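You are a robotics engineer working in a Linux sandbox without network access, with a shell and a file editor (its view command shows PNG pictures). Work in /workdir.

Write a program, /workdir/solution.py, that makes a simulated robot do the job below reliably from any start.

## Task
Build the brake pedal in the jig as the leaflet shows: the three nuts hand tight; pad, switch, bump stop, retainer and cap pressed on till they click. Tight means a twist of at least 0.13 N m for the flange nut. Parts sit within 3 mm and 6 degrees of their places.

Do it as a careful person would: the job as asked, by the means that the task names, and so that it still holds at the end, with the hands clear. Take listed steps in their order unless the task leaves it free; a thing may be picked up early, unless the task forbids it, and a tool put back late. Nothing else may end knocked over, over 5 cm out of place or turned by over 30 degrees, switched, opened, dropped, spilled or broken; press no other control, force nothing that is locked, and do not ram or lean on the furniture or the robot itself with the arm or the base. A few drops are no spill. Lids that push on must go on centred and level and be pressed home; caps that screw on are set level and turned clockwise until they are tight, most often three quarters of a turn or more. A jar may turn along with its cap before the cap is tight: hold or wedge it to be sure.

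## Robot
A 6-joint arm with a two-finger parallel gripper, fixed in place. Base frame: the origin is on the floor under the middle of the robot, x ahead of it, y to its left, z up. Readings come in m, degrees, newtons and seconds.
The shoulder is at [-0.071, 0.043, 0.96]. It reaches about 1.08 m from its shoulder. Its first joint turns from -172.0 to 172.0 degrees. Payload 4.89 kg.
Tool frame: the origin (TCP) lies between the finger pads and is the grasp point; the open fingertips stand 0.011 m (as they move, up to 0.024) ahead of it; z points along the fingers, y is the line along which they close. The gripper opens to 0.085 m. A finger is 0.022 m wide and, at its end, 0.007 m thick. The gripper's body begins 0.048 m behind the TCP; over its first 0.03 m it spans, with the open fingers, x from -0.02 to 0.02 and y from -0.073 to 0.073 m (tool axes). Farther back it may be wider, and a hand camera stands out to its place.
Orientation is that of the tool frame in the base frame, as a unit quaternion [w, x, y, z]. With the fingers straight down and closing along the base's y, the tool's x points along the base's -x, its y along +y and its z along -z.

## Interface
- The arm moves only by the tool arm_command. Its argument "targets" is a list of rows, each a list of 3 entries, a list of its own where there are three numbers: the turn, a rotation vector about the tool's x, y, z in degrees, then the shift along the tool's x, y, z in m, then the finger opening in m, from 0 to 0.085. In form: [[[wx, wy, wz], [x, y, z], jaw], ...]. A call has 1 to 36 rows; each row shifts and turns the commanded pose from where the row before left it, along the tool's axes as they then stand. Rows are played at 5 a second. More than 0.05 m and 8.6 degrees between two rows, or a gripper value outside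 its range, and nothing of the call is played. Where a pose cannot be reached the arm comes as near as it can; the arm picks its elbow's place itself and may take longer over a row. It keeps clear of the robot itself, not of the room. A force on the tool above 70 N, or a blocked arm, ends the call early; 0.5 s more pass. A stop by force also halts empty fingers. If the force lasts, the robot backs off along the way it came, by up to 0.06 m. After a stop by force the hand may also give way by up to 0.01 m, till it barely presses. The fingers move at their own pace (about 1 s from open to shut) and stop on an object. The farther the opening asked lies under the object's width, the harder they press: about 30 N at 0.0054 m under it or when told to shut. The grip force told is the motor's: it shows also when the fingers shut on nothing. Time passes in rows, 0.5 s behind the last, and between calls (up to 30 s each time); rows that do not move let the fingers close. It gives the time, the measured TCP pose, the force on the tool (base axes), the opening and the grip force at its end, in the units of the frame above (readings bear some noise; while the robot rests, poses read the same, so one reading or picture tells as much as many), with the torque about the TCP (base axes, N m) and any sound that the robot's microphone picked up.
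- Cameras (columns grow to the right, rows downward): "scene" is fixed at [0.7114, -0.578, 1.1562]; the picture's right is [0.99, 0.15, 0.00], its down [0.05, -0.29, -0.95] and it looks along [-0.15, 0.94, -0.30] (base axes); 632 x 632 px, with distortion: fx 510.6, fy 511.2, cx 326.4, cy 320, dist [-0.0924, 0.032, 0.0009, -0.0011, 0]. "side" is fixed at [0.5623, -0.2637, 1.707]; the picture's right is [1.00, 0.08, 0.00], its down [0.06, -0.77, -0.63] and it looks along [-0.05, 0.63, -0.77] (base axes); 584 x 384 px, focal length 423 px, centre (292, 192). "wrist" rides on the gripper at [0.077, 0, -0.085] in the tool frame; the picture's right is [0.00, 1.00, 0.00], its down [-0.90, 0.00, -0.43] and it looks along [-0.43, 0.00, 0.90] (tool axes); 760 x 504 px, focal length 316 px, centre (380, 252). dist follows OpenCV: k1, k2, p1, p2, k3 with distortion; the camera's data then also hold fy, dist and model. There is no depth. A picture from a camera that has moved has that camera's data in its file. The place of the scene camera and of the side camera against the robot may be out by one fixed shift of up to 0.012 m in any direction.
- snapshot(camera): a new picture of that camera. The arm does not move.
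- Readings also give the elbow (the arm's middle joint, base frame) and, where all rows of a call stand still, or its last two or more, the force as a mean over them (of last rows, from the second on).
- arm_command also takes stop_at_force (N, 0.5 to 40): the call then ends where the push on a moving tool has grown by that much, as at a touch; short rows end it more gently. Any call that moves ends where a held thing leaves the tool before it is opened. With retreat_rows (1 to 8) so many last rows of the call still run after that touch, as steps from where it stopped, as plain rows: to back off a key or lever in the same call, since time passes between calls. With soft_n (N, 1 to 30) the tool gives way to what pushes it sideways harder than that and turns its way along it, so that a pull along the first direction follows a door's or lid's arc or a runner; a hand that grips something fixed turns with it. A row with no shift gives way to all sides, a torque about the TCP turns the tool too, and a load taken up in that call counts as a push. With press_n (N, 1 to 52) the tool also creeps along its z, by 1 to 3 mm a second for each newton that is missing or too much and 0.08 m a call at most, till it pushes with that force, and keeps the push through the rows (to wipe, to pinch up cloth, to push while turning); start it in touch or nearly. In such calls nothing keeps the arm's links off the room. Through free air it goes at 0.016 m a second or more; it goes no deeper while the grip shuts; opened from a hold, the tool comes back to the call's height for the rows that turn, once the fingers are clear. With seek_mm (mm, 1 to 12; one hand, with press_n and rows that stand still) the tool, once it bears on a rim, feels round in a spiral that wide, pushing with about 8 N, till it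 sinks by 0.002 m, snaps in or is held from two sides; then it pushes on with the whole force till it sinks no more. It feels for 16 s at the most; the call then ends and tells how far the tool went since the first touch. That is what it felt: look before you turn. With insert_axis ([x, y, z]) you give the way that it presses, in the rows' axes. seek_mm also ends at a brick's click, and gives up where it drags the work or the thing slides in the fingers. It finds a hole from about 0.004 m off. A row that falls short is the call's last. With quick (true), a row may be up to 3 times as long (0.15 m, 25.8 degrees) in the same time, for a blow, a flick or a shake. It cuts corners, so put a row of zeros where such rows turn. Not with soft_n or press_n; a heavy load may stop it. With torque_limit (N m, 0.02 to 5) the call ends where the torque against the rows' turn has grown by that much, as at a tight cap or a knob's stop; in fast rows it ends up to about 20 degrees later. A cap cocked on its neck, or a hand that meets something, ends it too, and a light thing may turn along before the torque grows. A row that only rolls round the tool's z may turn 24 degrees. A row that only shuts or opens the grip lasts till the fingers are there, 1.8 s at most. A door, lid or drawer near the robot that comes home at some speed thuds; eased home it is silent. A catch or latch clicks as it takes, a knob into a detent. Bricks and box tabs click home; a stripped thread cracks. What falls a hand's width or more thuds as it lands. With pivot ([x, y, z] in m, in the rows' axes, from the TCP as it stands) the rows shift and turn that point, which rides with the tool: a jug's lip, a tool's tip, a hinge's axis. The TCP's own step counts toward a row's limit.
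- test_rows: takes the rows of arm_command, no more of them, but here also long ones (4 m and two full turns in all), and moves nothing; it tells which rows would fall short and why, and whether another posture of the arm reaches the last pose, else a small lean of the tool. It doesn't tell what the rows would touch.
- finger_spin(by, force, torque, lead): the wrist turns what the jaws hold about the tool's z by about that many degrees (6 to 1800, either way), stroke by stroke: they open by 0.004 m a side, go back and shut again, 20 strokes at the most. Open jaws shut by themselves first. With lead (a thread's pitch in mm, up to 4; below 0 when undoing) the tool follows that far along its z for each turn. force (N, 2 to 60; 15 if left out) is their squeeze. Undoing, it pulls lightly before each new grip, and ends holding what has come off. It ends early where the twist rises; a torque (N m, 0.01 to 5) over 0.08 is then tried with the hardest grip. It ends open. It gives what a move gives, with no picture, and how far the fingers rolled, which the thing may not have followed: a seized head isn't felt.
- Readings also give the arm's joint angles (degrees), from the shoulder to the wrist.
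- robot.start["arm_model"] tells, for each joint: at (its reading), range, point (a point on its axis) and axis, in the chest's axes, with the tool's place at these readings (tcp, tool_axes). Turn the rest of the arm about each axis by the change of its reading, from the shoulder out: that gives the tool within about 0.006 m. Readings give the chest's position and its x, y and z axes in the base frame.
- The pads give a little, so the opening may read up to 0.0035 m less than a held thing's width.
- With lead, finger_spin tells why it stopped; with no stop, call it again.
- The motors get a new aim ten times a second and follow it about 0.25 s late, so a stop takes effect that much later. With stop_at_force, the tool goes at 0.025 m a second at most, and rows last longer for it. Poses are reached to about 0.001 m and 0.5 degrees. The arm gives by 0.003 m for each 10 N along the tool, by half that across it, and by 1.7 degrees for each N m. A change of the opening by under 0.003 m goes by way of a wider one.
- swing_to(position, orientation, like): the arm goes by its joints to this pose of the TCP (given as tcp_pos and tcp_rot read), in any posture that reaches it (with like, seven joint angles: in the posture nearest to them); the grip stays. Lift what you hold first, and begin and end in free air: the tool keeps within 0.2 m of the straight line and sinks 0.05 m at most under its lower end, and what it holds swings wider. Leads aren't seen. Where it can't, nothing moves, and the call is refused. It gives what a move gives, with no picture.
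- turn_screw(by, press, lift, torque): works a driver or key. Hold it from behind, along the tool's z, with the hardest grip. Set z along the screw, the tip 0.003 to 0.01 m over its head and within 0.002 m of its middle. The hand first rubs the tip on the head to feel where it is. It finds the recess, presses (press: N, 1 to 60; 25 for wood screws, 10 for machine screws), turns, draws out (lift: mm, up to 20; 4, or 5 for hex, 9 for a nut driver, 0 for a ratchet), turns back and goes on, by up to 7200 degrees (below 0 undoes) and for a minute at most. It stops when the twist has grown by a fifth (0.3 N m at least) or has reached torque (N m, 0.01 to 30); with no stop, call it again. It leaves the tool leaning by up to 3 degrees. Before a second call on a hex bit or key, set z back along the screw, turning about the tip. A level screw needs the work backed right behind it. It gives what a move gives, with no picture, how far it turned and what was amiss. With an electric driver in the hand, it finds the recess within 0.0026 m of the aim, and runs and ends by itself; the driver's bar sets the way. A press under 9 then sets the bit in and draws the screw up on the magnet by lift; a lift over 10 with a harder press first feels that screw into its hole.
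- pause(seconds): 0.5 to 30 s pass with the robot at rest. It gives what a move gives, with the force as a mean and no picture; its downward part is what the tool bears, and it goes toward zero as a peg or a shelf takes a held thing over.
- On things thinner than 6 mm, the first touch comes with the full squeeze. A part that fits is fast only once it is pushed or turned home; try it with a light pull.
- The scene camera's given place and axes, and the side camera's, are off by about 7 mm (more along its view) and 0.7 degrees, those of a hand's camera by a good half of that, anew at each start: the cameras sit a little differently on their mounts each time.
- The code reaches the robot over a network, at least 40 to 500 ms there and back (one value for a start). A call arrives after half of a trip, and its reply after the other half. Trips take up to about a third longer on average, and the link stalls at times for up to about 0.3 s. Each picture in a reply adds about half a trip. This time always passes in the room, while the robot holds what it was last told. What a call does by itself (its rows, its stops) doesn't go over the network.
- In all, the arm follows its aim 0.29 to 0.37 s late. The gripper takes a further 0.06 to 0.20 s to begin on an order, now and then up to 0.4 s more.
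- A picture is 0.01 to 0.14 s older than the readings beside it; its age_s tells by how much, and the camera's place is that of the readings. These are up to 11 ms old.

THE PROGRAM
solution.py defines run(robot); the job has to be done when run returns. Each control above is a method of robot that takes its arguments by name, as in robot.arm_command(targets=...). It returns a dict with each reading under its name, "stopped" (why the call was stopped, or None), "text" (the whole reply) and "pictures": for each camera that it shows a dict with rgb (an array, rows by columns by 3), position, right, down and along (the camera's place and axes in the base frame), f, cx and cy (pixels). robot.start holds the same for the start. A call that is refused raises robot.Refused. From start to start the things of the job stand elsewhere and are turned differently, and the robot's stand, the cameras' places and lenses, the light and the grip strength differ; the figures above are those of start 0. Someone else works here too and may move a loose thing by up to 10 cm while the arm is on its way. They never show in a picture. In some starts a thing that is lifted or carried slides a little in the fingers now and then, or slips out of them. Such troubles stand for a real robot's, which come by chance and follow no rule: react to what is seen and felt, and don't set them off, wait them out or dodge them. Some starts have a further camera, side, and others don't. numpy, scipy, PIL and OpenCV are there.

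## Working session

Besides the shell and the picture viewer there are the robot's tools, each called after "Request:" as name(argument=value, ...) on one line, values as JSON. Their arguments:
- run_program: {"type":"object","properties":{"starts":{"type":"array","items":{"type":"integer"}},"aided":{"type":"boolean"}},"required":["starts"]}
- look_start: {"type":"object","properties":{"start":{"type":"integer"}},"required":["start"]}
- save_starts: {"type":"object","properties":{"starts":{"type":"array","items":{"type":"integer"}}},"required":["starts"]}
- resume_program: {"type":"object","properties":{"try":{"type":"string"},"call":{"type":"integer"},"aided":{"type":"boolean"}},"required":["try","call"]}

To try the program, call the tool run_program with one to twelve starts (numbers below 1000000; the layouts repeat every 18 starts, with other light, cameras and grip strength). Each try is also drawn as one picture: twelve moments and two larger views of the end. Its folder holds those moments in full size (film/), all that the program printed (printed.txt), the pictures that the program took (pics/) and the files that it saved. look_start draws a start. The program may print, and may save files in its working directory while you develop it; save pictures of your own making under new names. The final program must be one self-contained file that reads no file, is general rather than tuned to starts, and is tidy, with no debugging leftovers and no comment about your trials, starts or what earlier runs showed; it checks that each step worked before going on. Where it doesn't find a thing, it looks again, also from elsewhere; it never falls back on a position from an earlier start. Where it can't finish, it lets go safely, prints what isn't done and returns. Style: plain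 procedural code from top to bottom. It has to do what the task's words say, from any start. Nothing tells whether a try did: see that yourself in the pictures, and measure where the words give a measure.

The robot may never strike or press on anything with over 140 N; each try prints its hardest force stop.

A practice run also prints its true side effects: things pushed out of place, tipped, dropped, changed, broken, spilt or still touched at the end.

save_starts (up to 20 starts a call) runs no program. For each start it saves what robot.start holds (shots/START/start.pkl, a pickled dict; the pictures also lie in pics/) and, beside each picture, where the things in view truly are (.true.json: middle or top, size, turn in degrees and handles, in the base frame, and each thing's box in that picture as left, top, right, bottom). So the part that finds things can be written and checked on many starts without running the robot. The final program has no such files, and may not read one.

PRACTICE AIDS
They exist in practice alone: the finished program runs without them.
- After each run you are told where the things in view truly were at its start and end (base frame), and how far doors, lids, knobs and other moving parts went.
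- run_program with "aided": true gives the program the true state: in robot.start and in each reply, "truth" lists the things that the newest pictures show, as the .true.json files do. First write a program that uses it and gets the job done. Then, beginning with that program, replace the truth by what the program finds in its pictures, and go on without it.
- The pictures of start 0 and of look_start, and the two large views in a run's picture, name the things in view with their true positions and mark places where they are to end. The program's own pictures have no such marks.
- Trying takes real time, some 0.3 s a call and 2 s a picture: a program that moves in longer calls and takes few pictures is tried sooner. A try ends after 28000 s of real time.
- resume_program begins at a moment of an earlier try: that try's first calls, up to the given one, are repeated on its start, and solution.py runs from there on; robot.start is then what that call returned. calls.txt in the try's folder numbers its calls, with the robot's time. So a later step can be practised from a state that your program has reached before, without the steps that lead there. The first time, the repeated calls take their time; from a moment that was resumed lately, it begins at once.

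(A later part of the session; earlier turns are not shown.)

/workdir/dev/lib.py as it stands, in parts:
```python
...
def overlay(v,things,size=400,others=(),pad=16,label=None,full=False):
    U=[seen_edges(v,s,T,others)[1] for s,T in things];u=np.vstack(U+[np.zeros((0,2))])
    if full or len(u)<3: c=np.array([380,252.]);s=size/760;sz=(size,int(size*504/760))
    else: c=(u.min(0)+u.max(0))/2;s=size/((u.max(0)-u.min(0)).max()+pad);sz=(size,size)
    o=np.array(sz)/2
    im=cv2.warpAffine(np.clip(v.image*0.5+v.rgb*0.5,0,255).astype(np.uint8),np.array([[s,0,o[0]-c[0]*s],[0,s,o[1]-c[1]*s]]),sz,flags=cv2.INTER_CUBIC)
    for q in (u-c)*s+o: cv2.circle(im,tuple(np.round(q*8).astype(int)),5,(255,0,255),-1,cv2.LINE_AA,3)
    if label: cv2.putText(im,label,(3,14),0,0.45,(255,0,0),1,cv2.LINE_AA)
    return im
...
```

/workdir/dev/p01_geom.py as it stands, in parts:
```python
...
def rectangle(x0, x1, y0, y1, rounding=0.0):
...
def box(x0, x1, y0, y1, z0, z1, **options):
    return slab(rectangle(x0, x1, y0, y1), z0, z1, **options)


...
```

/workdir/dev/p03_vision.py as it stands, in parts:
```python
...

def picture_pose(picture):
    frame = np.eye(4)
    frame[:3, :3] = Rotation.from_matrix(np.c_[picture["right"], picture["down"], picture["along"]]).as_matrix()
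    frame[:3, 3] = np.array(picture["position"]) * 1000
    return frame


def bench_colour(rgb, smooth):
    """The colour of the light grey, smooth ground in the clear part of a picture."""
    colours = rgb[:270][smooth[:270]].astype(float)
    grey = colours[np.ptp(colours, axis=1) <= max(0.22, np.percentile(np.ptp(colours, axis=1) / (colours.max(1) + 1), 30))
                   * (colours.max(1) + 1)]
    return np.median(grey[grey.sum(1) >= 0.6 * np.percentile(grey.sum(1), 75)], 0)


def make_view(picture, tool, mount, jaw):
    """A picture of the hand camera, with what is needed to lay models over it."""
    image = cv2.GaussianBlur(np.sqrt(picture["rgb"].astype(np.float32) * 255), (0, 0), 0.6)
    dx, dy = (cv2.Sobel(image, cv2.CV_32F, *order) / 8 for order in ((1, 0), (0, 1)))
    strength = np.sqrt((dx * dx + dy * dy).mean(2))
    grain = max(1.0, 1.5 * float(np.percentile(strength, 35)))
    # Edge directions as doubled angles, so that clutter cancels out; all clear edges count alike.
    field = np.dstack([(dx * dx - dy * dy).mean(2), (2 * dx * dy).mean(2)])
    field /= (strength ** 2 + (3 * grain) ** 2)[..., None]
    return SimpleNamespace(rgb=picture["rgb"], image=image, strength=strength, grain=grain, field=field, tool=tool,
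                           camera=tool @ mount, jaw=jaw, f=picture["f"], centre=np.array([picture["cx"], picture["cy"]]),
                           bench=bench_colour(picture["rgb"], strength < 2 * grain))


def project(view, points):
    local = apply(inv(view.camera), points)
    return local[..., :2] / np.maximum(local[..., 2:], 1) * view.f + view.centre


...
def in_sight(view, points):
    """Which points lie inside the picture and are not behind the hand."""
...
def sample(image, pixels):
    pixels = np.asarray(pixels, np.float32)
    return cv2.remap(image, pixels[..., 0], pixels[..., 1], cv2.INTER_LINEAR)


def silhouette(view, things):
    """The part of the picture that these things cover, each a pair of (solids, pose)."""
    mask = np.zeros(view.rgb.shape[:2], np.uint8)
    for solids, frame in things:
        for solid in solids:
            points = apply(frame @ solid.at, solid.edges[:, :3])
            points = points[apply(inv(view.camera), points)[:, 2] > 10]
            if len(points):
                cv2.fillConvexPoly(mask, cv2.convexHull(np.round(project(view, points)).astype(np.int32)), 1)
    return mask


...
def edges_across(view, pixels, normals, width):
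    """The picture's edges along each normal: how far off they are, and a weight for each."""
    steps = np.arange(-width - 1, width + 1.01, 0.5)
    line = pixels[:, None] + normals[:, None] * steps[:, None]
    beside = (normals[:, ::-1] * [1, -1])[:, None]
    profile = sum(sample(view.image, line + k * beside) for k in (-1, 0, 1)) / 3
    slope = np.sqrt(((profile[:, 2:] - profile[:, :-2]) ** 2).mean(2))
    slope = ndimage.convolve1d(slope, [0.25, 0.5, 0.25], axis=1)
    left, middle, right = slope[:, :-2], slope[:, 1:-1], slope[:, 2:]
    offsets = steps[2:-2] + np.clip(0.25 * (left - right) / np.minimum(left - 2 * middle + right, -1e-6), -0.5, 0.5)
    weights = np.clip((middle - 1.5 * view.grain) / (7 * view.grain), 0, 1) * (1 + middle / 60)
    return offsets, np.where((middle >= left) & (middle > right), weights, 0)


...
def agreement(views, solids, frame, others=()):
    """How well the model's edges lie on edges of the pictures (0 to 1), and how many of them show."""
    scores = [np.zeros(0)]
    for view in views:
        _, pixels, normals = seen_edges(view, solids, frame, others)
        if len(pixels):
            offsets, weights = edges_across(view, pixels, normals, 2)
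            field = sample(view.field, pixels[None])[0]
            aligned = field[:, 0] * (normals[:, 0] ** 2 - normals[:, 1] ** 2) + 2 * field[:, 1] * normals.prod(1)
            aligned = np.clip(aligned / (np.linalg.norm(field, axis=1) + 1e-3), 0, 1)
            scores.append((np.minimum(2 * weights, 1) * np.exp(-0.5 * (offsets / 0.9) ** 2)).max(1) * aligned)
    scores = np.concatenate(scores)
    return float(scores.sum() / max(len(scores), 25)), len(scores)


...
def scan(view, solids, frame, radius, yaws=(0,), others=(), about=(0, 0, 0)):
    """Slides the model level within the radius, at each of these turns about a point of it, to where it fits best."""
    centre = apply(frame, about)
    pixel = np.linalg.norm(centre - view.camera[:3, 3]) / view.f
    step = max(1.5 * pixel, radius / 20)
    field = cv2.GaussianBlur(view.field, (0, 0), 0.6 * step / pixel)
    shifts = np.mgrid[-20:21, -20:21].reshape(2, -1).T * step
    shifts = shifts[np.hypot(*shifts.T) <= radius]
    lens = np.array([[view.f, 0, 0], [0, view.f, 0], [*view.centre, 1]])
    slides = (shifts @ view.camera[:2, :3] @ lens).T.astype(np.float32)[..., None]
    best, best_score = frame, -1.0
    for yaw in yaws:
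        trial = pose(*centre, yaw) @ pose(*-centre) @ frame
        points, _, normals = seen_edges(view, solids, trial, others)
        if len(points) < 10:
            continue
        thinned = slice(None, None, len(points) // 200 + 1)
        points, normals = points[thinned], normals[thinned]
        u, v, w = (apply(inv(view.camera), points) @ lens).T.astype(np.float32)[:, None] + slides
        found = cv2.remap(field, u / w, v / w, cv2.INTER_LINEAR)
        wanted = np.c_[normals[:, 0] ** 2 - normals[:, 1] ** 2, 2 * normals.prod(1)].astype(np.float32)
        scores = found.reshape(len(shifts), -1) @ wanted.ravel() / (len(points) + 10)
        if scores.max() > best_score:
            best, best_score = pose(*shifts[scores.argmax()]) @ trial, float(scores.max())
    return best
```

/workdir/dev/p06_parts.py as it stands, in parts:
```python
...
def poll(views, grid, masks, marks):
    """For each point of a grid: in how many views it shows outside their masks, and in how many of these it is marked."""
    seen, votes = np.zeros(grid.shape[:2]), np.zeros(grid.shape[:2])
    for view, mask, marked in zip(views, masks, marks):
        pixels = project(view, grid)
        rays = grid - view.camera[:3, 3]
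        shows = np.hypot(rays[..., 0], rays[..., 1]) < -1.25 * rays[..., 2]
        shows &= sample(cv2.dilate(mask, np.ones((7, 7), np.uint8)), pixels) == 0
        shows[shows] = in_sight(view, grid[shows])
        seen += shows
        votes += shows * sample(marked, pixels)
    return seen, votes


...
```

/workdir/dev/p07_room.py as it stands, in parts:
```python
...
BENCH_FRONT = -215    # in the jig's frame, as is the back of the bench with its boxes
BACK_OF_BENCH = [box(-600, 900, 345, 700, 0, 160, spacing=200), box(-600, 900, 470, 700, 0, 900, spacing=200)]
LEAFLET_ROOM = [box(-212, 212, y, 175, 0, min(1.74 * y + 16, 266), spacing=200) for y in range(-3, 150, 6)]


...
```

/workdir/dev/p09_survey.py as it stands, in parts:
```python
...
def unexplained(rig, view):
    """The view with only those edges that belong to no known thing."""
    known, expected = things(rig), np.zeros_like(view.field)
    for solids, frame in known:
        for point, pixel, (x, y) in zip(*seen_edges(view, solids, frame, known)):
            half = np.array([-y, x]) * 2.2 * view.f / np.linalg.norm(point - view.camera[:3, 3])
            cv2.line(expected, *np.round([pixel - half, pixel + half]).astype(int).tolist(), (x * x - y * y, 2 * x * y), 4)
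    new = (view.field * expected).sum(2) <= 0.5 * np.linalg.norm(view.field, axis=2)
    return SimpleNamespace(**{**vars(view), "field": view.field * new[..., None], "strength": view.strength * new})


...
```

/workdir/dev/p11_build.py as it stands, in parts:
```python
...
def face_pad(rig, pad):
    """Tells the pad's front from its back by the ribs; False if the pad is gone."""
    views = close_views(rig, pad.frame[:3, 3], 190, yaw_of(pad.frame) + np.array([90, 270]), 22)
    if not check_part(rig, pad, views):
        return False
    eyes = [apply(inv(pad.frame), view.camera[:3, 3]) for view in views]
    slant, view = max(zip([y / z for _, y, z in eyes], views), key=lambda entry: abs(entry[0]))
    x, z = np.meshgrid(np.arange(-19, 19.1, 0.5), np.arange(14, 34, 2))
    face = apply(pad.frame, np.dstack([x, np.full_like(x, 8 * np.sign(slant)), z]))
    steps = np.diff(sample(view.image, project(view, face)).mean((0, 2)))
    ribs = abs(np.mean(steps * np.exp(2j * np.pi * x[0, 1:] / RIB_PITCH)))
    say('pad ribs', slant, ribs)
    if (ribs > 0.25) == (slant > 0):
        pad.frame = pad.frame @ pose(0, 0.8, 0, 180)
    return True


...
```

Request:
run_program(starts=[32,33,34,35,36,37,38,39,40,41,42,43], aided=true)

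```text
start 32: the program did not end by itself; ended at 92 s after 40 calls; force stops 0; side effects: none; picture: runs/037_start32/film.png
truly, at the start (base frame, m): pedal housing middle [0.575, 0.672, 0.786], turned -45.0 degrees; bare pedal arm middle [0.314, 0.488, 0.763], turned -40.0 degrees; thrust washer middle [0.538, 0.266, 0.753], turned -43.0 degrees; flanged bush middle [0.614, 0.165, 0.748], turned 89.0 degrees; spacer tube middle [0.711, 0.511, 0.768], turned -59.0 degrees; thrust washer middle [0.575, 0.217, 0.753], turned -45.0 degrees; flanged bush middle [0.648, 0.261, 0.748], turned -40.0 degrees; spacer tube middle [0.674, 0.549, 0.768], turned 101.0 degrees; push rod middle [0.118, 0.694, 0.745], turned -167.0 degrees; spring sleeve middle [0.715, 0.277, 0.748], turned -120.0 degrees; return spring middle [0.714, 0.081, 0.747], turned -18.0 degrees; housing cover middle [0.255, 0.744, 0.751], turned -29.0 degrees; ribbed pad middle [0.833, 0.555, 0.765], turned 178.0 degrees; rod retainer middle [0.547, 0.318, 0.746], turned -174.0 degrees; bump stop middle [0.887, 0.491, 0.754], turned 67.0 degrees; stop lamp switch middle [0.799, 0.437, 0.755], turned 16.0 degrees
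truly, at the end (base frame, m): pedal housing middle [0.575, 0.672, 0.786], turned -45.0 degrees; bare pedal arm middle [0.314, 0.488, 0.763], turned -40.0 degrees; thrust washer middle [0.538, 0.266, 0.753], turned -43.0 degrees; flanged bush middle [0.614, 0.165, 0.748], turned 89.0 degrees; spacer tube middle [0.711, 0.511, 0.768], turned -59.0 degrees; thrust washer middle [0.575, 0.217, 0.753], turned -45.0 degrees; flanged bush middle [0.648, 0.261, 0.748], turned -40.0 degrees; spacer tube middle [0.674, 0.549, 0.768], turned 101.0 degrees; push rod middle [0.118, 0.694, 0.745], turned -167.0 degrees; spring sleeve middle [0.715, 0.277, 0.748], turned -120.0 degrees; return spring middle [0.714, 0.081, 0.747], turned -18.0 degrees; housing cover middle [0.255, 0.744, 0.751], turned -29.0 degrees; ribbed pad middle [0.833, 0.555, 0.765], turned 178.0 degrees; rod retainer middle [0.547, 0.318, 0.746], turned -174.0 degrees; bump stop middle [0.887, 0.491, 0.754], turned 67.0 degrees; stop lamp switch middle [0.799, 0.437, 0.755], turned 16.0 degrees

start 33: the program ran to its end; ended at 1697 s after 551 calls; force stops 0; side effects: none; picture: runs/037_start33/film.png
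truly, at the start (base frame, m): pedal housing middle [0.465, 0.853, 0.786], turned -50.0 degrees; bare pedal arm middle [0.441, 0.41, 0.763], turned -41.0 degrees; thrust washer middle [0.64, 0.223, 0.753], turned -45.0 degrees; flanged bush middle [0.815, 0.261, 0.748], turned 62.0 degrees; spacer tube middle [0.851, 0.226, 0.768], turned -122.0 degrees; thrust washer middle [0.682, 0.185, 0.753], turned -54.0 degrees; flanged bush middle [0.711, 0.302, 0.748], turned -37.0 degrees; spacer tube middle [0.797, 0.192, 0.768], turned -93.0 degrees; push rod middle [0.236, 0.623, 0.745], turned -100.0 degrees; spring sleeve middle [0.776, 0.092, 0.748], turned -120.0 degrees; return spring middle [1.005, 0.368, 0.747], turned -63.0 degrees; housing cover middle [0.322, 0.731, 0.751], turned 122.0 degrees; ribbed pad middle [0.766, 0.534, 0.765], turned 96.0 degrees; rod retainer middle [0.713, 0.364, 0.746], turned 147.0 degrees; bump stop middle [0.929, 0.294, 0.754], turned -83.0 degrees; stop lamp switch middle [0.822, 0.429, 0.755], turned -132.0 degrees
truly, at the end (base frame, m): pedal housing middle [0.518, 0.574, 0.808], turned -45.0 degrees; bare pedal arm middle [0.578, 0.484, 0.797], turned -45.0 degrees; thrust washer middle [0.495, 0.587, 0.769], turned -35.0 degrees; flanged bush middle [0.495, 0.587, 0.778], turned 100.0 degrees; spacer tube middle [0.584, 0.552, 0.796], turned -100.0 degrees; thrust washer middle [0.495, 0.587, 0.82], turned -57.0 degrees; flanged bush middle [0.495, 0.587, 0.796], turned -9.0 degrees; spacer tube middle [0.495, 0.643, 0.796], turned -49.0 degrees; push rod middle [0.563, 0.583, 0.796], turned -45.0 degrees; spring sleeve middle [0.495, 0.587, 0.812], turned -76.0 degrees; return spring middle [0.517, 0.595, 0.811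], turned -45.0 degrees; housing cover middle [0.526, 0.583, 0.834], turned -45.0 degrees; ribbed pad middle [0.639, 0.382, 0.8], turned -46.0 degrees; rod retainer middle [0.532, 0.552, 0.808], turned -160.0 degrees; bump stop middle [0.504, 0.544, 0.782], turned -45.0 degrees; stop lamp switch middle [0.527, 0.502, 0.783], turned -45.0 degrees
ALL DONE

start 34: the program ran to its end; ended at 1640 s after 655 calls; force stops 0; side effects: none; picture: runs/037_start34/film.png
truly, at the start (base frame, m): pedal housing middle [0.371, 0.865, 0.786], turned -110.0 degrees; bare pedal arm middle [0.412, 0.481, 0.763], turned -20.0 degrees; thrust washer middle [0.573, 0.295, 0.753], turned -50.0 degrees; flanged bush middle [0.674, 0.242, 0.748], turned -159.0 degrees; spacer tube middle [0.608, 0.395, 0.768], turned -115.0 degrees; thrust washer middle [0.614, 0.25, 0.753], turned -39.0 degrees; flanged bush middle [0.701, 0.359, 0.748], turned -69.0 degrees; spacer tube middle [0.929, 0.465, 0.768], turned 82.0 degrees; push rod middle [0.192, 0.649, 0.745], turned -137.0 degrees; spring sleeve middle [0.708, 0.172, 0.748], turned 37.0 degrees; return spring middle [0.773, 0.548, 0.747], turned -48.0 degrees; housing cover middle [0.256, 0.728, 0.751], turned -35.0 degrees; ribbed pad middle [0.897, 0.52, 0.765], turned -147.0 degrees; rod retainer middle [0.535, 0.344, 0.746], turned 36.0 degrees; bump stop middle [0.827, 0.435, 0.754], turned -147.0 degrees; stop lamp switch middle [0.863, 0.245, 0.755], turned -129.0 degrees
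truly, at the end (base frame, m): pedal housing middle [0.447, 0.645, 0.808], turned -45.0 degrees; bare pedal arm middle [0.506, 0.554, 0.797], turned -45.0 degrees; thrust washer middle [0.425, 0.658, 0.769], turned -23.0 degrees; flanged bush middle [0.424, 0.657, 0.778], turned -132.0 degrees; spacer tube middle [0.424, 0.713, 0.796], turned -100.0 degrees; thrust washer middle [0.424, 0.657, 0.82], turned -29.0 degrees; flanged bush middle [0.424, 0.657, 0.796], turned -45.0 degrees; spacer tube middle [0.514, 0.624, 0.796], turned -98.0 degrees; push rod middle [0.492, 0.654, 0.796], turned -45.0 degrees; spring sleeve middle [0.424, 0.657, 0.812], turned 90.0 degrees; return spring middle [0.447, 0.665, 0.811], turned -45.0 degrees; housing cover middle [0.456, 0.654, 0.834], turned -45.0 degrees; ribbed pad middle [0.566, 0.451, 0.8], turned -45.0 degrees; rod retainer middle [0.46, 0.622, 0.808], turned 89.0 degrees; bump stop middle [0.434, 0.615, 0.782], turned -117.0 degrees; stop lamp switch middle [0.457, 0.573, 0.783], turned -46.0 degrees
ALL DONE

start 35: the program did not end by itself; ended at 86 s after 40 calls; force stops 0; side effects: none; picture: runs/037_start35/film.png
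truly, at the start (base frame, m): pedal housing middle [0.354, 0.71, 0.786], turned 41.0 degrees; bare pedal arm middle [0.298, 0.344, 0.763], turned -53.0 degrees; thrust washer middle [0.531, 0.125, 0.751], turned -50.0 degrees; flanged bush middle [0.781, 0.183, 0.748], turned 32.0 degrees; spacer tube middle [0.671, 0.038, 0.768], turned -167.0 degrees; thrust washer middle [0.563, 0.091, 0.745], turned -42.0 degrees; flanged bush middle [0.521, 0.184, 0.748], turned -36.0 degrees; spacer tube middle [0.684, 0.149, 0.768], turned -99.0 degrees; push rod middle [0.13, 0.514, 0.745], turned -143.0 degrees; spring sleeve middle [0.637, 0.139, 0.748], turned 96.0 degrees; return spring middle [0.824, 0.354, 0.747], turned -15.0 degrees; housing cover middle [0.188, 0.601, 0.751], turned -52.0 degrees; ribbed pad middle [0.735, -0.096, 0.765], turned 151.0 degrees; rod retainer middle [0.649, 0.255, 0.746], turned -119.0 degrees; bump stop middle [0.649, 0.087, 0.754], turned -10.0 degrees; stop lamp switch middle [0.571, 0.009, 0.755], turned 147.0 degrees
truly, at the end (base frame, m): pedal housing middle [0.354, 0.71, 0.786], turned 41.0 degrees; bare pedal arm middle [0.298, 0.344, 0.763], turned -53.0 degrees; thrust washer middle [0.531, 0.125, 0.751], turned -50.0 degrees; flanged bush middle [0.781, 0.183, 0.748], turned 32.0 degrees; spacer tube middle [0.671, 0.038, 0.768], turned -167.0 degrees; thrust washer middle [0.563, 0.091, 0.745], turned -42.0 degrees; flanged bush middle [0.521, 0.184, 0.748], turned -36.0 degrees; spacer tube middle [0.684, 0.149, 0.768], turned -99.0 degrees; push rod middle [0.13, 0.514, 0.745], turned -143.0 degrees; spring sleeve middle [0.637, 0.139, 0.748], turned 96.0 degrees; return spring middle [0.824, 0.354, 0.747],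 turned -15.0 degrees; housing cover middle [0.188, 0.601, 0.751], turned -52.0 degrees; ribbed pad middle [0.735, -0.096, 0.765], turned 151.0 degrees; rod retainer middle [0.649, 0.255, 0.746], turned -119.0 degrees; bump stop middle [0.649, 0.087, 0.754], turned -10.0 degrees; stop lamp switch middle [0.571, 0.009, 0.755], turned 147.0 degrees

start 36: the program ran to its end; ended at 1714 s after 655 calls; force stops 0; side effects: none; picture: runs/037_start36/film.png
truly, at the start (base frame, m): pedal housing middle [0.414, 0.863, 0.786], turned 121.0 degrees; bare pedal arm middle [0.432, 0.414, 0.763], turned -39.0 degrees; thrust washer middle [0.633, 0.215, 0.753], turned -43.0 degrees; flanged bush middle [0.77, 0.19, 0.748], turned 48.0 degrees; spacer tube middle [0.935, 0.369, 0.768], turned -79.0 degrees; thrust washer middle [0.681, 0.182, 0.753], turned -45.0 degrees; flanged bush middle [0.786, 0.247, 0.748], turned -53.0 degrees; spacer tube middle [0.84, 0.285, 0.768], turned -38.0 degrees; push rod middle [0.214, 0.629, 0.745], turned -120.0 degrees; spring sleeve middle [0.69, 0.13, 0.748], turned 46.0 degrees; return spring middle [0.712, 0.348, 0.748], turned -4.0 degrees; housing cover middle [0.285, 0.704, 0.751], turned -32.0 degrees; ribbed pad middle [0.903, 0.249, 0.765], turned 122.0 degrees; rod retainer middle [0.744, 0.222, 0.746], turned -158.0 degrees; bump stop middle [0.772, 0.524, 0.754], turned 81.0 degrees; stop lamp switch middle [0.708, 0.568, 0.755], turned 72.0 degrees
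truly, at the end (base frame, m): pedal housing middle [0.518, 0.575, 0.808], turned -45.0 degrees; bare pedal arm middle [0.577, 0.484, 0.797], turned -45.0 degrees; thrust washer middle [0.495, 0.587, 0.769], turned -17.0 degrees; flanged bush middle [0.495, 0.587, 0.778], turned 91.0 degrees; spacer tube middle [0.584, 0.551, 0.796], turned 95.0 degrees; thrust washer middle [0.495, 0.587, 0.82], turned -46.0 degrees; flanged bush middle [0.495, 0.587, 0.796], turned -26.0 degrees; spacer tube middle [0.495, 0.643, 0.796], turned 0.0 degrees; push rod middle [0.563, 0.583, 0.796], turned -45.0 degrees; spring sleeve middle [0.495, 0.587, 0.812], turned 118.0 degrees; return spring middle [0.518, 0.594, 0.811], turned -45.0 degrees; housing cover middle [0.526, 0.583, 0.834], turned -45.0 degrees; ribbed pad middle [0.638, 0.381, 0.8], turned -45.0 degrees; rod retainer middle [0.531, 0.552, 0.808], turned -151.0 degrees; bump stop middle [0.504, 0.544, 0.782], turned 95.0 degrees; stop lamp switch middle [0.527, 0.502, 0.783], turned -45.0 degrees
ALL DONE

start 37: the program ran to its end; ended at 1691 s after 706 calls; force stops 0; side effects: none; picture: runs/037_start37/film.png
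truly, at the start (base frame, m): pedal housing middle [0.389, 0.993, 0.786], turned 132.0 degrees; bare pedal arm middle [0.323, 0.549, 0.763], turned -49.0 degrees; thrust washer middle [0.567, 0.288, 0.753], turned -37.0 degrees; flanged bush middle [0.986, 0.456, 0.748], turned -44.0 degrees; spacer tube middle [0.448, 0.421, 0.768], turned -116.0 degrees; thrust washer middle [0.61, 0.252, 0.753], turned -45.0 degrees; flanged bush middle [0.774, 0.336, 0.748], turned -26.0 degrees; spacer tube middle [0.777, 0.27, 0.768], turned 58.0 degrees; push rod middle [0.169, 0.804, 0.745], turned -165.0 degrees; spring sleeve middle [0.623, 0.7, 0.748], turned 75.0 degrees; return spring middle [0.832, 0.439, 0.747], turned 86.0 degrees; housing cover middle [0.238, 0.91, 0.751], turned -72.0 degrees; ribbed pad middle [0.837, 0.581, 0.765], turned 129.0 degrees; rod retainer middle [0.656, 0.309, 0.746], turned 44.0 degrees; bump stop middle [0.633, 0.351, 0.754], turned -170.0 degrees; stop lamp switch middle [0.736, 0.587, 0.755], turned -129.0 degrees
truly, at the end (base frame, m): pedal housing middle [0.447, 0.645, 0.808], turned -45.0 degrees; bare pedal arm middle [0.507, 0.555, 0.797], turned -44.0 degrees; thrust washer middle [0.424, 0.657, 0.769], turned -28.0 degrees; flanged bush middle [0.424, 0.657, 0.778], turned -77.0 degrees; spacer tube middle [0.423, 0.713, 0.796], turned -100.0 degrees; thrust washer middle [0.425, 0.657, 0.82], turned -28.0 degrees; flanged bush middle [0.424, 0.657, 0.796], turned -8.0 degrees; spacer tube middle [0.514, 0.623, 0.796], turned 88.0 degrees; push rod middle [0.491, 0.655, 0.796], turned -45.0 degrees; spring sleeve middle [0.424, 0.657, 0.812], turned 82.0 degrees; return spring middle [0.447, 0.663, 0.811], turned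 -46.0 degrees; housing cover middle [0.456, 0.654, 0.834], turned -45.0 degrees; ribbed pad middle [0.568, 0.453, 0.8], turned -45.0 degrees; rod retainer middle [0.46, 0.622, 0.808], turned -7.0 degrees; bump stop middle [0.434, 0.615, 0.782], turned -138.0 degrees; stop lamp switch middle [0.456, 0.572, 0.783], turned -44.0 degrees
ALL DONE

start 38: the program ran to its end; ended at 1612 s after 579 calls; force stops 0; side effects: none; picture: runs/037_start38/film.png
truly, at the start (base frame, m): 
truly, at the end (base frame, m): pedal housing middle [0.447, 0.574, 0.808], turned -45.0 degrees; bare pedal arm middle [0.506, 0.484, 0.797], turned -45.0 degrees; thrust washer middle [0.424, 0.587, 0.769], turned -42.0 degrees; flanged bush middle [0.424, 0.587, 0.778], turned -9.0 degrees; spacer tube middle [0.424, 0.643, 0.796], turned 85.0 degrees; thrust washer middle [0.424, 0.587, 0.82], turned -19.0 degrees; flanged bush middle [0.424, 0.587, 0.796], turned 26.0 degrees; spacer tube middle [0.514, 0.552, 0.796], turned -156.0 degrees; push rod middle [0.492, 0.583, 0.796], turned -45.0 degrees; spring sleeve middle [0.424, 0.587, 0.812], turned 103.0 degrees; return spring middle [0.447, 0.594, 0.811], turned -43.0 degrees; housing cover middle [0.456, 0.583, 0.834], turned -45.0 degrees; ribbed pad middle [0.567, 0.381, 0.8], turned -44.0 degrees; rod retainer middle [0.46, 0.551, 0.808], turned -155.0 degrees; bump stop middle [0.434, 0.544, 0.782], turned 82.0 degrees; stop lamp switch middle [0.456, 0.502, 0.783], turned -46.0 degrees
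ALL DONE

start 39: the program ran to its end; ended at 2067 s after 683 calls; force stops 0; side effects: none; picture: runs/037_start39/film.png
truly, at the start (base frame, m): pedal housing middle [0.823, 0.424, 0.786], turned -39.0 degrees; bare pedal arm middle [0.454, 0.178, 0.763], turned -64.0 degrees; thrust washer middle [0.46, -0.145, 0.753], turned -90.0 degrees; flanged bush middle [0.813, -0.262, 0.748], turned 30.0 degrees; spacer tube middle [0.524, -0.293, 0.768], turned 103.0 degrees; thrust washer middle [0.45, -0.205, 0.753], turned -98.0 degrees; flanged bush middle [0.535, -0.183, 0.748], turned -104.0 degrees; spacer tube middle [0.795, -0.106, 0.768], turned -11.0 degrees; push rod middle [0.446, 0.47, 0.745], turned -173.0 degrees; spring sleeve middle [0.588, -0.217, 0.748], turned -69.0 degrees; return spring middle [0.66, -0.329, 0.747], turned 117.0 degrees; housing cover middle [0.59, 0.467, 0.751], turned -115.0 degrees; ribbed pad middle [0.815, -0.169, 0.765], turned 159.0 degrees; rod retainer middle [0.773, -0.005, 0.746], turned 51.0 degrees; bump stop middle [0.599, -0.14, 0.754], turned -148.0 degrees; stop lamp switch middle [0.749, -0.246, 0.755], turned -165.0 degrees
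truly, at the end (base frame, m): pedal housing middle [0.623, 0.19, 0.808], turned -90.0 degrees; bare pedal arm middle [0.6, 0.083, 0.797], turned -90.0 degrees; thrust washer middle [0.615, 0.214, 0.769], turned -66.0 degrees; flanged bush middle [0.615, 0.214, 0.778], turned 150.0 degrees; spacer tube middle [0.654, 0.127, 0.796], turned 136.0 degrees; thrust washer middle [0.616, 0.215, 0.82], turned -84.0 degrees; flanged bush middle [0.615, 0.215, 0.796], turned -57.0 degrees; spacer tube middle [0.654, 0.256, 0.796], turned 26.0 degrees; push rod middle [0.66, 0.164, 0.796], turned -90.0 degrees; spring sleeve middle [0.615, 0.215, 0.812], turned -21.0 degrees; return spring middle [0.635, 0.204, 0.811], turned -90.0 degrees; housing cover middle [0.635, 0.19, 0.834], turned -90.0 degrees; ribbed pad middle [0.57, -0.032, 0.8], turned -90.0 degrees; rod retainer middle [0.615, 0.164, 0.808], turned 21.0 degrees; bump stop middle [0.592, 0.178, 0.782], turned -110.0 degrees; stop lamp switch middle [0.578, 0.132, 0.783], turned -91.0 degrees
ALL DONE

start 40: the program ran to its end; ended at 1607 s after 590 calls; force stops 0; side effects: none; picture: runs/037_start40/film.png
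truly, at the start (base frame, m): pedal housing middle [0.346, 0.691, 0.786], turned -172.0 degrees; bare pedal arm middle [0.327, 0.378, 0.763], turned -37.0 degrees; thrust washer middle [0.506, 0.159, 0.753], turned -43.0 degrees; flanged bush middle [0.613, 0.032, 0.748], turned 121.0 degrees; spacer tube middle [0.507, 0.063, 0.768], turned 125.0 degrees; thrust washer middle [0.542, 0.116, 0.753], turned -31.0 degrees; flanged bush middle [0.589, 0.171, 0.748], turned -74.0 degrees; spacer tube middle [0.638, 0.066, 0.768], turned -60.0 degrees; push rod middle [0.074, 0.56, 0.745], turned -134.0 degrees; spring sleeve middle [0.593, 0.247, 0.748], turned -72.0 degrees; return spring middle [0.796, 0.176, 0.747], turned -146.0 degrees; housing cover middle [0.09, 0.663, 0.751], turned -53.0 degrees; ribbed pad middle [0.625, 0.292, 0.765], turned 137.0 degrees; rod retainer middle [0.526, 0.2, 0.746], turned -79.0 degrees; bump stop middle [0.617, 0.218, 0.754], turned -135.0 degrees; stop lamp switch middle [0.675, 0.347, 0.755], turned 80.0 degrees
truly, at the end (base frame, m): pedal housing middle [0.377, 0.504, 0.808], turned -45.0 degrees; bare pedal arm middle [0.436, 0.414, 0.797], turned -44.0 degrees; thrust washer middle [0.353, 0.516, 0.769], turned -40.0 degrees; flanged bush middle [0.353, 0.516, 0.778], turned 176.0 degrees; spacer tube middle [0.352, 0.572, 0.796], turned 178.0 degrees; thrust washer middle [0.354, 0.516, 0.82], turned -28.0 degrees; flanged bush middle [0.354, 0.516, 0.796], turned -28.0 degrees; spacer tube middle [0.443, 0.482, 0.796], turned -7.0 degrees; push rod middle [0.421, 0.513, 0.796], turned -44.0 degrees; spring sleeve middle [0.354, 0.516, 0.812], turned -58.0 degrees; return spring middle [0.376, 0.523, 0.811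], turned -45.0 degrees; housing cover middle [0.385, 0.513, 0.834], turned -45.0 degrees; ribbed pad middle [0.497, 0.311, 0.8], turned -45.0 degrees; rod retainer middle [0.389, 0.481, 0.808], turned 41.0 degrees; bump stop middle [0.363, 0.473, 0.782], turned -67.0 degrees; stop lamp switch middle [0.386, 0.431, 0.783], turned -45.0 degrees
ALL DONE

start 41: the program ran to its end; ended at 1782 s after 640 calls; force stops 0; side effects: none; picture: runs/037_start41/film.png
truly, at the start (base frame, m): 
truly, at the end (base frame, m): pedal housing middle [0.553, 0.539, 0.808], turned -45.0 degrees; bare pedal arm middle [0.612, 0.45, 0.797], turned -45.0 degrees; thrust washer middle [0.53, 0.552, 0.769], turned -28.0 degrees; flanged bush middle [0.53, 0.552, 0.778], turned -179.0 degrees; spacer tube middle [0.529, 0.608, 0.796], turned -129.0 degrees; thrust washer middle [0.53, 0.552, 0.82], turned -58.0 degrees; flanged bush middle [0.53, 0.552, 0.796], turned -5.0 degrees; spacer tube middle [0.619, 0.517, 0.796], turned 86.0 degrees; push rod middle [0.597, 0.549, 0.796], turned -45.0 degrees; spring sleeve middle [0.53, 0.552, 0.812], turned -106.0 degrees; return spring middle [0.553, 0.558, 0.811], turned -45.0 degrees; housing cover middle [0.562, 0.548, 0.834], turned -45.0 degrees; ribbed pad middle [0.673, 0.347, 0.8], turned -45.0 degrees; rod retainer middle [0.566, 0.517, 0.808], turned 89.0 degrees; bump stop middle [0.54, 0.509, 0.782], turned -173.0 degrees; stop lamp switch middle [0.563, 0.467, 0.783], turned -44.0 degrees
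ALL DONE

start 42: the program ran to its end; ended at 1794 s after 741 calls; force stops 0; side effects: none; picture: runs/037_start42/film.png
truly, at the start (base frame, m): 
truly, at the end (base frame, m): pedal housing middle [0.483, 0.539, 0.808], turned -45.0 degrees; bare pedal arm middle [0.542, 0.45, 0.797], turned -44.0 degrees; thrust washer middle [0.46, 0.552, 0.769], turned -56.0 degrees; flanged bush middle [0.459, 0.551, 0.778], turned -80.0 degrees; spacer tube middle [0.549, 0.517, 0.796], turned -59.0 degrees; thrust washer middle [0.46, 0.552, 0.82], turned -45.0 degrees; flanged bush middle [0.46, 0.551, 0.796], turned -41.0 degrees; spacer tube middle [0.458, 0.608, 0.796], turned 74.0 degrees; push rod middle [0.527, 0.548, 0.796], turned -45.0 degrees; return spring middle [0.482, 0.559, 0.811], turned -45.0 degrees; housing cover middle [0.491, 0.548, 0.834], turned -45.0 degrees; ribbed pad middle [0.604, 0.347, 0.8], turned -45.0 degrees; rod retainer middle [0.495, 0.516, 0.808], turned 104.0 degrees; bump stop middle [0.469, 0.509, 0.782], turned 176.0 degrees; stop lamp switch middle [0.492, 0.467, 0.783], turned -44.0 degrees; shaft cap middle [0.459, 0.552, 0.851], turned -148.0 degrees
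ALL DONE

start 43: the program ran to its end; ended at 2220 s after 814 calls; force stops 0; side effects: none; picture: runs/037_start43/film.png
truly, at the start (base frame, m): pedal housing middle [0.362, 0.932, 0.786], turned -50.0 degrees; bare pedal arm middle [0.389, 0.554, 0.763], turned 142.0 degrees; thrust washer middle [0.574, 0.297, 0.753], turned -41.0 degrees; flanged bush middle [0.439, 0.387, 0.748], turned -115.0 degrees; spacer tube middle [0.811, 0.453, 0.768], turned 133.0 degrees; thrust washer middle [0.6, 0.251, 0.752], turned -46.0 degrees; flanged bush middle [0.562, 0.361, 0.748], turned -12.0 degrees; spacer tube middle [0.705, 0.549, 0.768], turned -99.0 degrees; push rod middle [0.167, 0.703, 0.745], turned -146.0 degrees; spring sleeve middle [0.665, 0.412, 0.748], turned 16.0 degrees; return spring middle [0.733, 0.243, 0.747], turned 109.0 degrees; housing cover middle [0.207, 0.792, 0.751], turned -55.0 degrees; ribbed pad middle [0.92, 0.463, 0.765], turned -57.0 degrees; rod retainer middle [0.815, 0.191, 0.746], turned -41.0 degrees; bump stop middle [0.875, 0.265, 0.754], turned -48.0 degrees; stop lamp switch middle [0.671, 0.628, 0.755], turned -109.0 degrees
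truly, at the end (base frame, m): pedal housing middle [0.447, 0.645, 0.808], turned -45.0 degrees; bare pedal arm middle [0.506, 0.554, 0.797], turned -45.0 degrees; thrust washer middle [0.424, 0.658, 0.769], turned -43.0 degrees; flanged bush middle [0.424, 0.657, 0.778], turned -90.0 degrees; spacer tube middle [0.514, 0.623, 0.796], turned 146.0 degrees; thrust washer middle [0.424, 0.658, 0.82], turned 97.0 degrees; flanged bush middle [0.424, 0.658, 0.796], turned 21.0 degrees; spacer tube middle [0.423, 0.714, 0.796], turned -84.0 degrees; push rod middle [0.492, 0.653, 0.796], turned -46.0 degrees; spring sleeve middle [0.424, 0.658, 0.812], turned 53.0 degrees; return spring middle [0.446, 0.665, 0.811], turned -44.0 degrees; housing cover middle [0.456, 0.654, 0.834], turned -45.0 degrees; ribbed pad middle [0.566, 0.452, 0.8], turned -45.0 degrees; rod retainer middle [0.459, 0.622, 0.808], turned 34.0 degrees; bump stop middle [0.433, 0.615, 0.782], turned -11.0 degrees; stop lamp switch middle [0.456, 0.573, 0.783], turned -46.0 degrees
ALL DONE
```

```bash
cd /workdir/runs; for s in 32 35; do echo == $s; ls 037_start$s | head -40 | tr '\n' ' '; cat 037_start$s/printed.txt | tail -20; tail -8 037_start$s/log.txt | cut -c1-200; tail -5 037_start$s/calls.txt | cut -c1-200; done; grep -v '  >' 037_start33/log.txt | head -32
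```

```text
== 32
calls.txt film film.png log.txt pics printed.txt solution.py t001.pkl t002.pkl t003.pkl t004.pkl t005.pkl t006.pkl t007.pkl t008.pkl t009.pkl t010.pkl t011.pkl t012.pkl t013.pkl t014.pkl t015.pkl t016.pkl t017.pkl t018.pkl v001.pkl v002.pkl v003.pkl v004.pkl v005.pkl v006.pkl v007.pkl v008.pkl v009.pkl v010.pkl v011.pkl v012.pkl v013.pkl v014.pkl v015.pkl [26 52s]   view 11
[28 55s]   view 12
[30 58s]   view 13
[32 62s]   view 14
[34 64s]   view 15
[36 67s]   view 16
[38 70s]   view 17
[40 74s]   view 18
36 84.9 s snapshot
37 88.2 s arm_command
38 88.6 s snapshot
39 91.8 s arm_command
40 92.1 s snapshot
== 35
calls.txt film film.png log.txt pics printed.txt solution.py t001.pkl t002.pkl t003.pkl t004.pkl t005.pkl t006.pkl t007.pkl t008.pkl t009.pkl t010.pkl t011.pkl t012.pkl t013.pkl t014.pkl t015.pkl t016.pkl t017.pkl t018.pkl v001.pkl v002.pkl v003.pkl v004.pkl v005.pkl v006.pkl v007.pkl v008.pkl v009.pkl v010.pkl v011.pkl v012.pkl v013.pkl v014.pkl v015.pkl [26 51s]   view 11
[28 54s]   view 12
[30 57s]   view 13
[32 60s]   view 14
[34 63s]   view 15
[36 66s]   view 16
[38 68s]   view 17
[40 71s]   view 18
36 79.0 s snapshot
37 82.2 s arm_command
38 82.3 s snapshot
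39 85.3 s arm_command
40 85.4 s snapshot
[2 3s]   view 1
[4 9s]   view 2
[6 16s]   view 3
[8 23s]   view 4
[10 28s]   view 5
[13 35s]   view 6
[15 39s]   view 7
[20 49s]   view 8
[22 52s]   view 9
[24 55s]   view 10
[26 58s]   view 11
[28 61s]   view 12
[30 64s]   view 13
[32 68s]   view 14
[34 71s]   view 15
[36 74s]   view 16
[38 76s]   view 17
[40 79s]   view 18
[42 453s]   view 19
[44 458s]   view 20
[46 463s]   view 21
[46 466s] washer [-27.16  -3.32  12.     0.    -0.     0.  ] 0.7
[46 466s] washer [28.98 -0.17 12.   -0.    0.   -0.  ] 0.61
[46 466s] missing []
[46 466s] CHECKPOINT prepared call 46 clock 107.9
[46 466s] === STEP 0 housing
[46 466s] part at [-235.05  162.12  -22.     -0.     -0.     -5.3 ] 0.0
[46 467s] grip True {'width': 9.6, 'cost': 9.399999999999999, 'slack': (-4.5, 2), 'shut': 0.0, 'opening': 21.6, 'margin': 8} -70.0 18.0
[49 474s]   view 22
[51 479s] held 9.2 42.5
[53 483s] placing [-0.  0. -0.  0. -0.  0.]
[56 491s]   view 23
```

```bash
cd /workdir/runs; for d in 037_start* 034_start* 031_start*; do echo -n "$d: "; grep -E 'view (1[6-9]|2[0-2])$' $d/log.txt | sed 's/  *view//' | tr '\n' ' '; echo; done; nproc; free -g; cat /sys/fs/cgroup/memory.max /sys/fs/cgroup/cpu.max 2>/dev/null; cat /sys/fs/cgroup/memory.events 2>/dev/null; ls -la --time-style=full-iso 037_start32 | sort -k6,7 | tail -8; sed -n 40,44p 037_start33/calls.txt
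```

```text
037_start32: [36 67s] 16 [38 70s] 17 [40 74s] 18 
037_start33: [36 74s] 16 [38 76s] 17 [40 79s] 18 [42 453s] 19 [44 458s] 20 [46 463s] 21 [49 474s] 22 
037_start34: [36 74s] 16 [38 166s] 17 [40 169s] 18 [42 444s] 19 [44 448s] 20 [46 452s] 21 [49 464s] 22 
037_start35: [36 66s] 16 [38 68s] 17 [40 71s] 18 
037_start36: [36 77s] 16 [38 80s] 17 [40 83s] 18 [42 469s] 19 [44 472s] 20 [46 476s] 21 [53 489s] 22 
037_start37: [36 71s] 16 [38 74s] 17 [40 77s] 18 [42 343s] 19 [44 347s] 20 [46 350s] 21 [49 381s] 22 
037_start38: [36 75s] 16 [38 78s] 17 [40 81s] 18 [42 348s] 19 [44 351s] 20 [46 356s] 21 [48 395s] 22 
037_start39: [36 72s] 16 [38 75s] 17 [40 78s] 18 [42 454s] 19 [44 458s] 20 [46 463s] 21 [50 498s] 22 
037_start40: [36 66s] 16 [38 69s] 17 [40 72s] 18 [42 504s] 19 [44 506s] 20 [46 511s] 21 [49 528s] 22 
037_start41: [36 69s] 16 [38 73s] 17 [40 76s] 18 [42 465s] 19 [44 469s] 20 [46 473s] 21 [50 493s] 22 
037_start42: [36 64s] 16 [38 67s] 17 [40 70s] 18 [42 505s] 19 [44 508s] 20 [46 512s] 21 [49 524s] 22 
037_start43: [36 72s] 16 [38 75s] 17 [40 78s] 18 [42 474s] 19 [44 478s] 20 [46 482s] 21 [49 493s] 22 
034_start19: [36 55s] 16 [38 57s] 17 [40 60s] 18 [42 270s] 19 [44 272s] 20 [46 275s] 21 [49 286s] 22 
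034_start20: [36 57s] 16 [38 59s] 17 [40 62s] 18 [42 290s] 19 [44 291s] 20 [46 294s] 21 [49 303s] 22 
034_start21: [36 52s] 16 [38 54s] 17 [40 56s] 18 [42 289s] 19 [44 292s] 20 [46 294s] 21 [49 309s] 22 
034_start23: [36 54s] 16 [38 56s] 17 [40 58s] 18 [42 294s] 19 [44 296s] 20 [46 298s] 21 [49 307s] 22 
034_start24: [36 54s] 16 [38 56s] 17 [40 58s] 18 [42 315s] 19 [44 317s] 20 [46 319s] 21 [49 328s] 22 
034_start26: [36 53s] 16 [38 54s] 17 [40 57s] 18 [42 279s] 19 [44 281s] 20 [46 284s] 21 [50 302s] 22 
034_start28: [36 55s] 16 [38 57s] 17 [40 60s] 18 [42 279s] 19 [44 281s] 20 [46 283s] 21 [49 292s] 22 
034_start31: [36 49s] 16 [38 51s] 17 [40 53s] 18 [42 264s] 19 [44 267s] 20 [46 269s] 21 [49 292s] 22 
031_start0: [36 49s] 16 [38 50s] 17 [40 52s] 18 [42 281s] 19 [44 283s] 20 [46 286s] 21 [50 300s] 22 
031_start1: [36 50s] 16 [38 52s] 17 [40 54s] 18 [42 266s] 19 [44 268s] 20 [46 271s] 21 [50 279s] 22 
031_start12: [36 49s] 16 [38 51s] 17 [40 53s] 18 [42 280s] 19 [44 282s] 20 [46 284s] 21 [49 292s] 22 
031_start14: [36 50s] 16 [38 52s] 17 [40 55s] 18 [42 279s] 19 [44 281s] 20 [46 284s] 21 [48 290s] 22 
031_start17: [36 47s] 16 [38 49s] 17 [40 51s] 18 [42 255s] 19 [44 257s] 20 [46 259s] 21 [52 279s] 22 
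031_start6: [36 50s] 16 [38 52s] 17 [40 54s] 18 [42 310s] 19 [44 312s] 20 [46 314s] 21 [49 322s] 22 
031_start7: [36 48s] 16 [38 50s] 17 [40 52s] 18 [42 286s] 19 [44 288s] 20 [46 290s] 21 [49 302s] 22 
031_start8: [36 48s] 16 [38 50s] 17 [40 52s] 18 [42 268s] 19 [44 270s] 20 [46 273s] 21 [49 290s] 22 
2
               total        used        free      shared  buff/cache   available
Mem:               3           0           3           0           0           3
Swap:              0           0           0
-rw-r--r--   1 agent agent  495967 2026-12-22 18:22:53.239725726 +0000 v017.pkl
-rw-r--r--   1 agent agent    2070 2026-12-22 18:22:53.240387306 +0000 t017.pkl
drwxr-xr-x   2 agent agent    4096 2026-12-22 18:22:55.939786415 +0000 pics
-rw-r--r--   1 agent agent  453914 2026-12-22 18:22:56.656447772 +0000 v018.pkl
-rw-r--r--   1 agent agent     546 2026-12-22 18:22:56.656747502 +0000 log.txt
-rw-r--r--   1 agent agent    2070 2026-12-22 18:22:56.656747502 +0000 t018.pkl
drwxr-xr-x   2 agent agent    4096 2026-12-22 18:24:41.426892235 +0000 film
drwxr-xr-x   4 agent agent    4096 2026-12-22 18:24:41.526892239 +0000 .
40 92.7 s snapshot
41 96.1 s arm_command
42 96.7 s snapshot
43 102.0 s arm_command
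44 102.7 s snapshot
```

```bash
cd /workdir/dev; grep -n '\.image\|\.field\|\.strength' p*.py; grep -n 'spacing=' p02_models.py; python - <<'E'
def sub(f,a,b):
    s=open(f).read();assert s.count(a)==1,(f,a,s.count(a));open(f,'w').write(s.replace(a,b))
sub('p03_vision.py','''def picture_pose(picture):''','''UNIT = 2 ** 14    # a view keeps its layers as 16-bit numbers, in which this stands for 1


def picture_pose(picture):''')
sub('p03_vision.py','''    return SimpleNamespace(rgb=picture["rgb"], image=image, strength=strength, grain=grain, field=field, tool=tool,
                           camera=tool @ mount, jaw=jaw, f=picture["f"], centre=np.array([picture["cx"], picture["cy"]]),
                           bench=bench_colour(picture["rgb"], strength < 2 * grain))''','''    return SimpleNamespace(rgb=picture["rgb"], image=(image * (UNIT / 256)).astype(np.int16),
                           field=(field * UNIT).astype(np.int16), strength=strength.astype(np.float16), grain=grain,
                           bench=bench_colour(picture["rgb"], strength < 2 * grain), tool=tool, camera=tool @ mount,
                           jaw=jaw, f=picture["f"], centre=np.array([picture["cx"], picture["cy"]]))''')
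sub('p03_vision.py','''def silhouette(view, things):''','''def shades(view, pixels):
    """The smoothed picture at these pixels."""
    return sample(view.image, pixels) * np.float32(256 / UNIT)


def silhouette(view, things):''')
sub('p03_vision.py','sum(sample(view.image, line + k * beside)','sum(shades(view, line + k * beside)')
sub('p03_vision.py','field = sample(view.field, pixels[None])[0]','field = sample(view.field, pixels[None])[0] / UNIT')
sub('p03_vision.py','cv2.GaussianBlur(view.field, (0, 0)','cv2.GaussianBlur(view.field / np.float32(UNIT), (0, 0)')
sub('p11_build.py','sample(view.image, project(view, face))','shades(view, project(view, face))')
sub('p09_survey.py','np.zeros_like(view.field)','np.zeros(view.field.shape, np.float32)')
sub('p09_survey.py','np.linalg.norm(view.field, axis=2)','np.hypot(view.field[..., 0], view.field[..., 1])')
sub('p06_parts.py','shows[shows] = in_sight(view, grid[shows])','shows[shows] = np.concatenate([in_sight(view, points) for points in np.array_split(grid[shows], 20)])')
sub('p07_room.py','''BACK_OF_BENCH = [box(-600, 900, 345, 700, 0, 160, spacing=200), box(-600, 900, 470, 700, 0, 900, spacing=200)]
LEAFLET_ROOM = [box(-212, 212, y, 175, 0, min(1.74 * y + 16, 266), spacing=200) for y in range(-3, 150, 6)]
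''','''

def keep_out(x0, x1, y0, y1, top):
    """A space that the hand is to stay out of, as a solid for the height maps."""
    outline = rectangle(x0, x1, y0, y1)
    return SimpleNamespace(at=np.eye(4), profile=None, outline=outline, edges=np.c_[outline, np.full(4, top)])


BACK_OF_BENCH = [keep_out(-600, 900, 345, 700, 160), keep_out(-600, 900, 470, 700, 900)]
LEAFLET_ROOM = [keep_out(-212, 212, y, 175, min(1.74 * y + 16, 266)) for y in range(-3, 150, 6)]
''')
sub('lib.py','v.image*0.5','v.image/64*0.5')
E
head -8 p03_vision.py; python e21.py 037_start33 2>&1 | cut -c1-350 | grep -v '^$' | grep -v '/'
```

```text
p03_vision.py:92:    profile = sum(sample(view.image, line + k * beside) for k in (-1, 0, 1)) / 3
p03_vision.py:127:            field = sample(view.field, pixels[None])[0]
p03_vision.py:161:    field = cv2.GaussianBlur(view.field, (0, 0), 0.6 * step / pixel)
p06_parts.py:58:    busy = (view.strength > 4 * view.grain) | (tones[..., 0] < -0.6) | (np.abs(tones[..., 1:]).max(2) > 0.16)
p09_survey.py:118:    known, expected = things(rig), np.zeros_like(view.field)
p09_survey.py:123:    new = (view.field * expected).sum(2) <= 0.5 * np.linalg.norm(view.field, axis=2)
p09_survey.py:124:    return SimpleNamespace(**{**vars(view), "field": view.field * new[..., None], "strength": view.strength * new})
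p09_survey.py:137:    marks = [np.clip(view.strength / (2 * view.grain) - 1, 0, 1).astype(np.float32) for view in views]
p11_build.py:14:    steps = np.diff(sample(view.image, project(view, face)).mean((0, 2)))
pad1.py:15:            im=cv2.warpAffine(np.clip(v.image*1.3,0,255).astype(np.uint8),np.array([[s,0,125-c[0]*s],[0,s,110-c[1]*s]]),(250,220),flags=cv2.INTER_CUBIC)
pad2.py:8:        prof=sample(view.image,project(view,apply(p.frame,np.dstack([x,0*x+(8.4 if side>0 else -7.6),z])))).mean((0,2))
10:JIG = ([box(-68.4, 298.7, -69.1, 83.5, 0, 12, spacing=4), box(213.7, 279, -58, -31.2, 12, 31.8, spacing=2.5)]
11:       + [box(x - 13.3, x + 13.3, -46.5, 60.4, 12, 21.6, spacing=3) for x in (-36.9, 27.2, 87.2)]
16:HOUSING = ([slab(rectangle(-55, 105, -52.8, 61.3, 8), 0, 6, [(*at, 4.35) for at in JIG_PINS], spacing=2.5),
18:                  (-54.6, 59.6)], -68, -61.3, at=UPRIGHT, spacing=2.5),
25:           + [slab([(37.5, 6), (61.3, 6), (61.3, 39.8)], -1.4, 1.4, at=pose(x, 0, 0, 90) @ UPRIGHT, spacing=3)
30:ARM = [tube(9.35, 14.9, 0, 25.7), slab(ARM_OUTLINE, 8.8, 17, spacing=3), pin(4, 17, 36.8, 2.4, 2.6, pose(*ARM_PIN)),
32:            at=pose(yaw=90) @ UPRIGHT, spacing=2.5),
42:              spacing=2.5),
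64:RACK = [box(-49.7, 49.7, -21.7, 21.7, 0, 3.2, spacing=2.5)] + [box(x - 4, x + 4, -22, 22, 3.2, 11.5) for x in BARS]
65:LEAFLET = [box(-210, 210, 0, 297, -3, 0, at=twist([0, 0, 5, 60, 0, 0]), spacing=5)]

# ---------------------------------------------------------------- pictures

UNIT = 2 ** 14    # a view keeps its layers as 16-bit numbers, in which this stands for 1


def picture_pose(picture):
    frame = np.eye(4)
imports (109, 52, 110)
views (240, 54, 250)
identify 70.020230269 (244, 57, 255)
         22648061 function calls in 57.686 seconds
   Ordered by: cumulative time
   List reduced from 238 to 16 due to restriction <16>
   ncalls  tottime  percall  cumtime  percall filename:lineno(function)
        1    0.000    0.000   57.686   57.686 {built-in method builtins.exec}
        1    0.000    0.000   57.686   57.686 <string>:1(<module>)
   379476   13.530    0.000   13.530    0.000 {method 'reduce' of 'numpy.ufunc' objects}
   111056    0.060    0.000    6.350    0.000 {method 'max' of 'numpy.ndarray' objects}
    93132    0.048    0.000    6.027    0.000 {method 'min' of 'numpy.ndarray' objects}
housing 0.0; cover 0.0; arm 0.0; rack 0.39; rod 0.02; pad 0.0; switch 0.0; spring 0.0; spacer 0.0; spacer 0.0; bump stop 0.0; retainer 0.0; sleeve 0.01; cap 0.0; lower bush 0.0; upper bush 0.0; nut 0.0; nut 0.0; nut 0.01; 
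```

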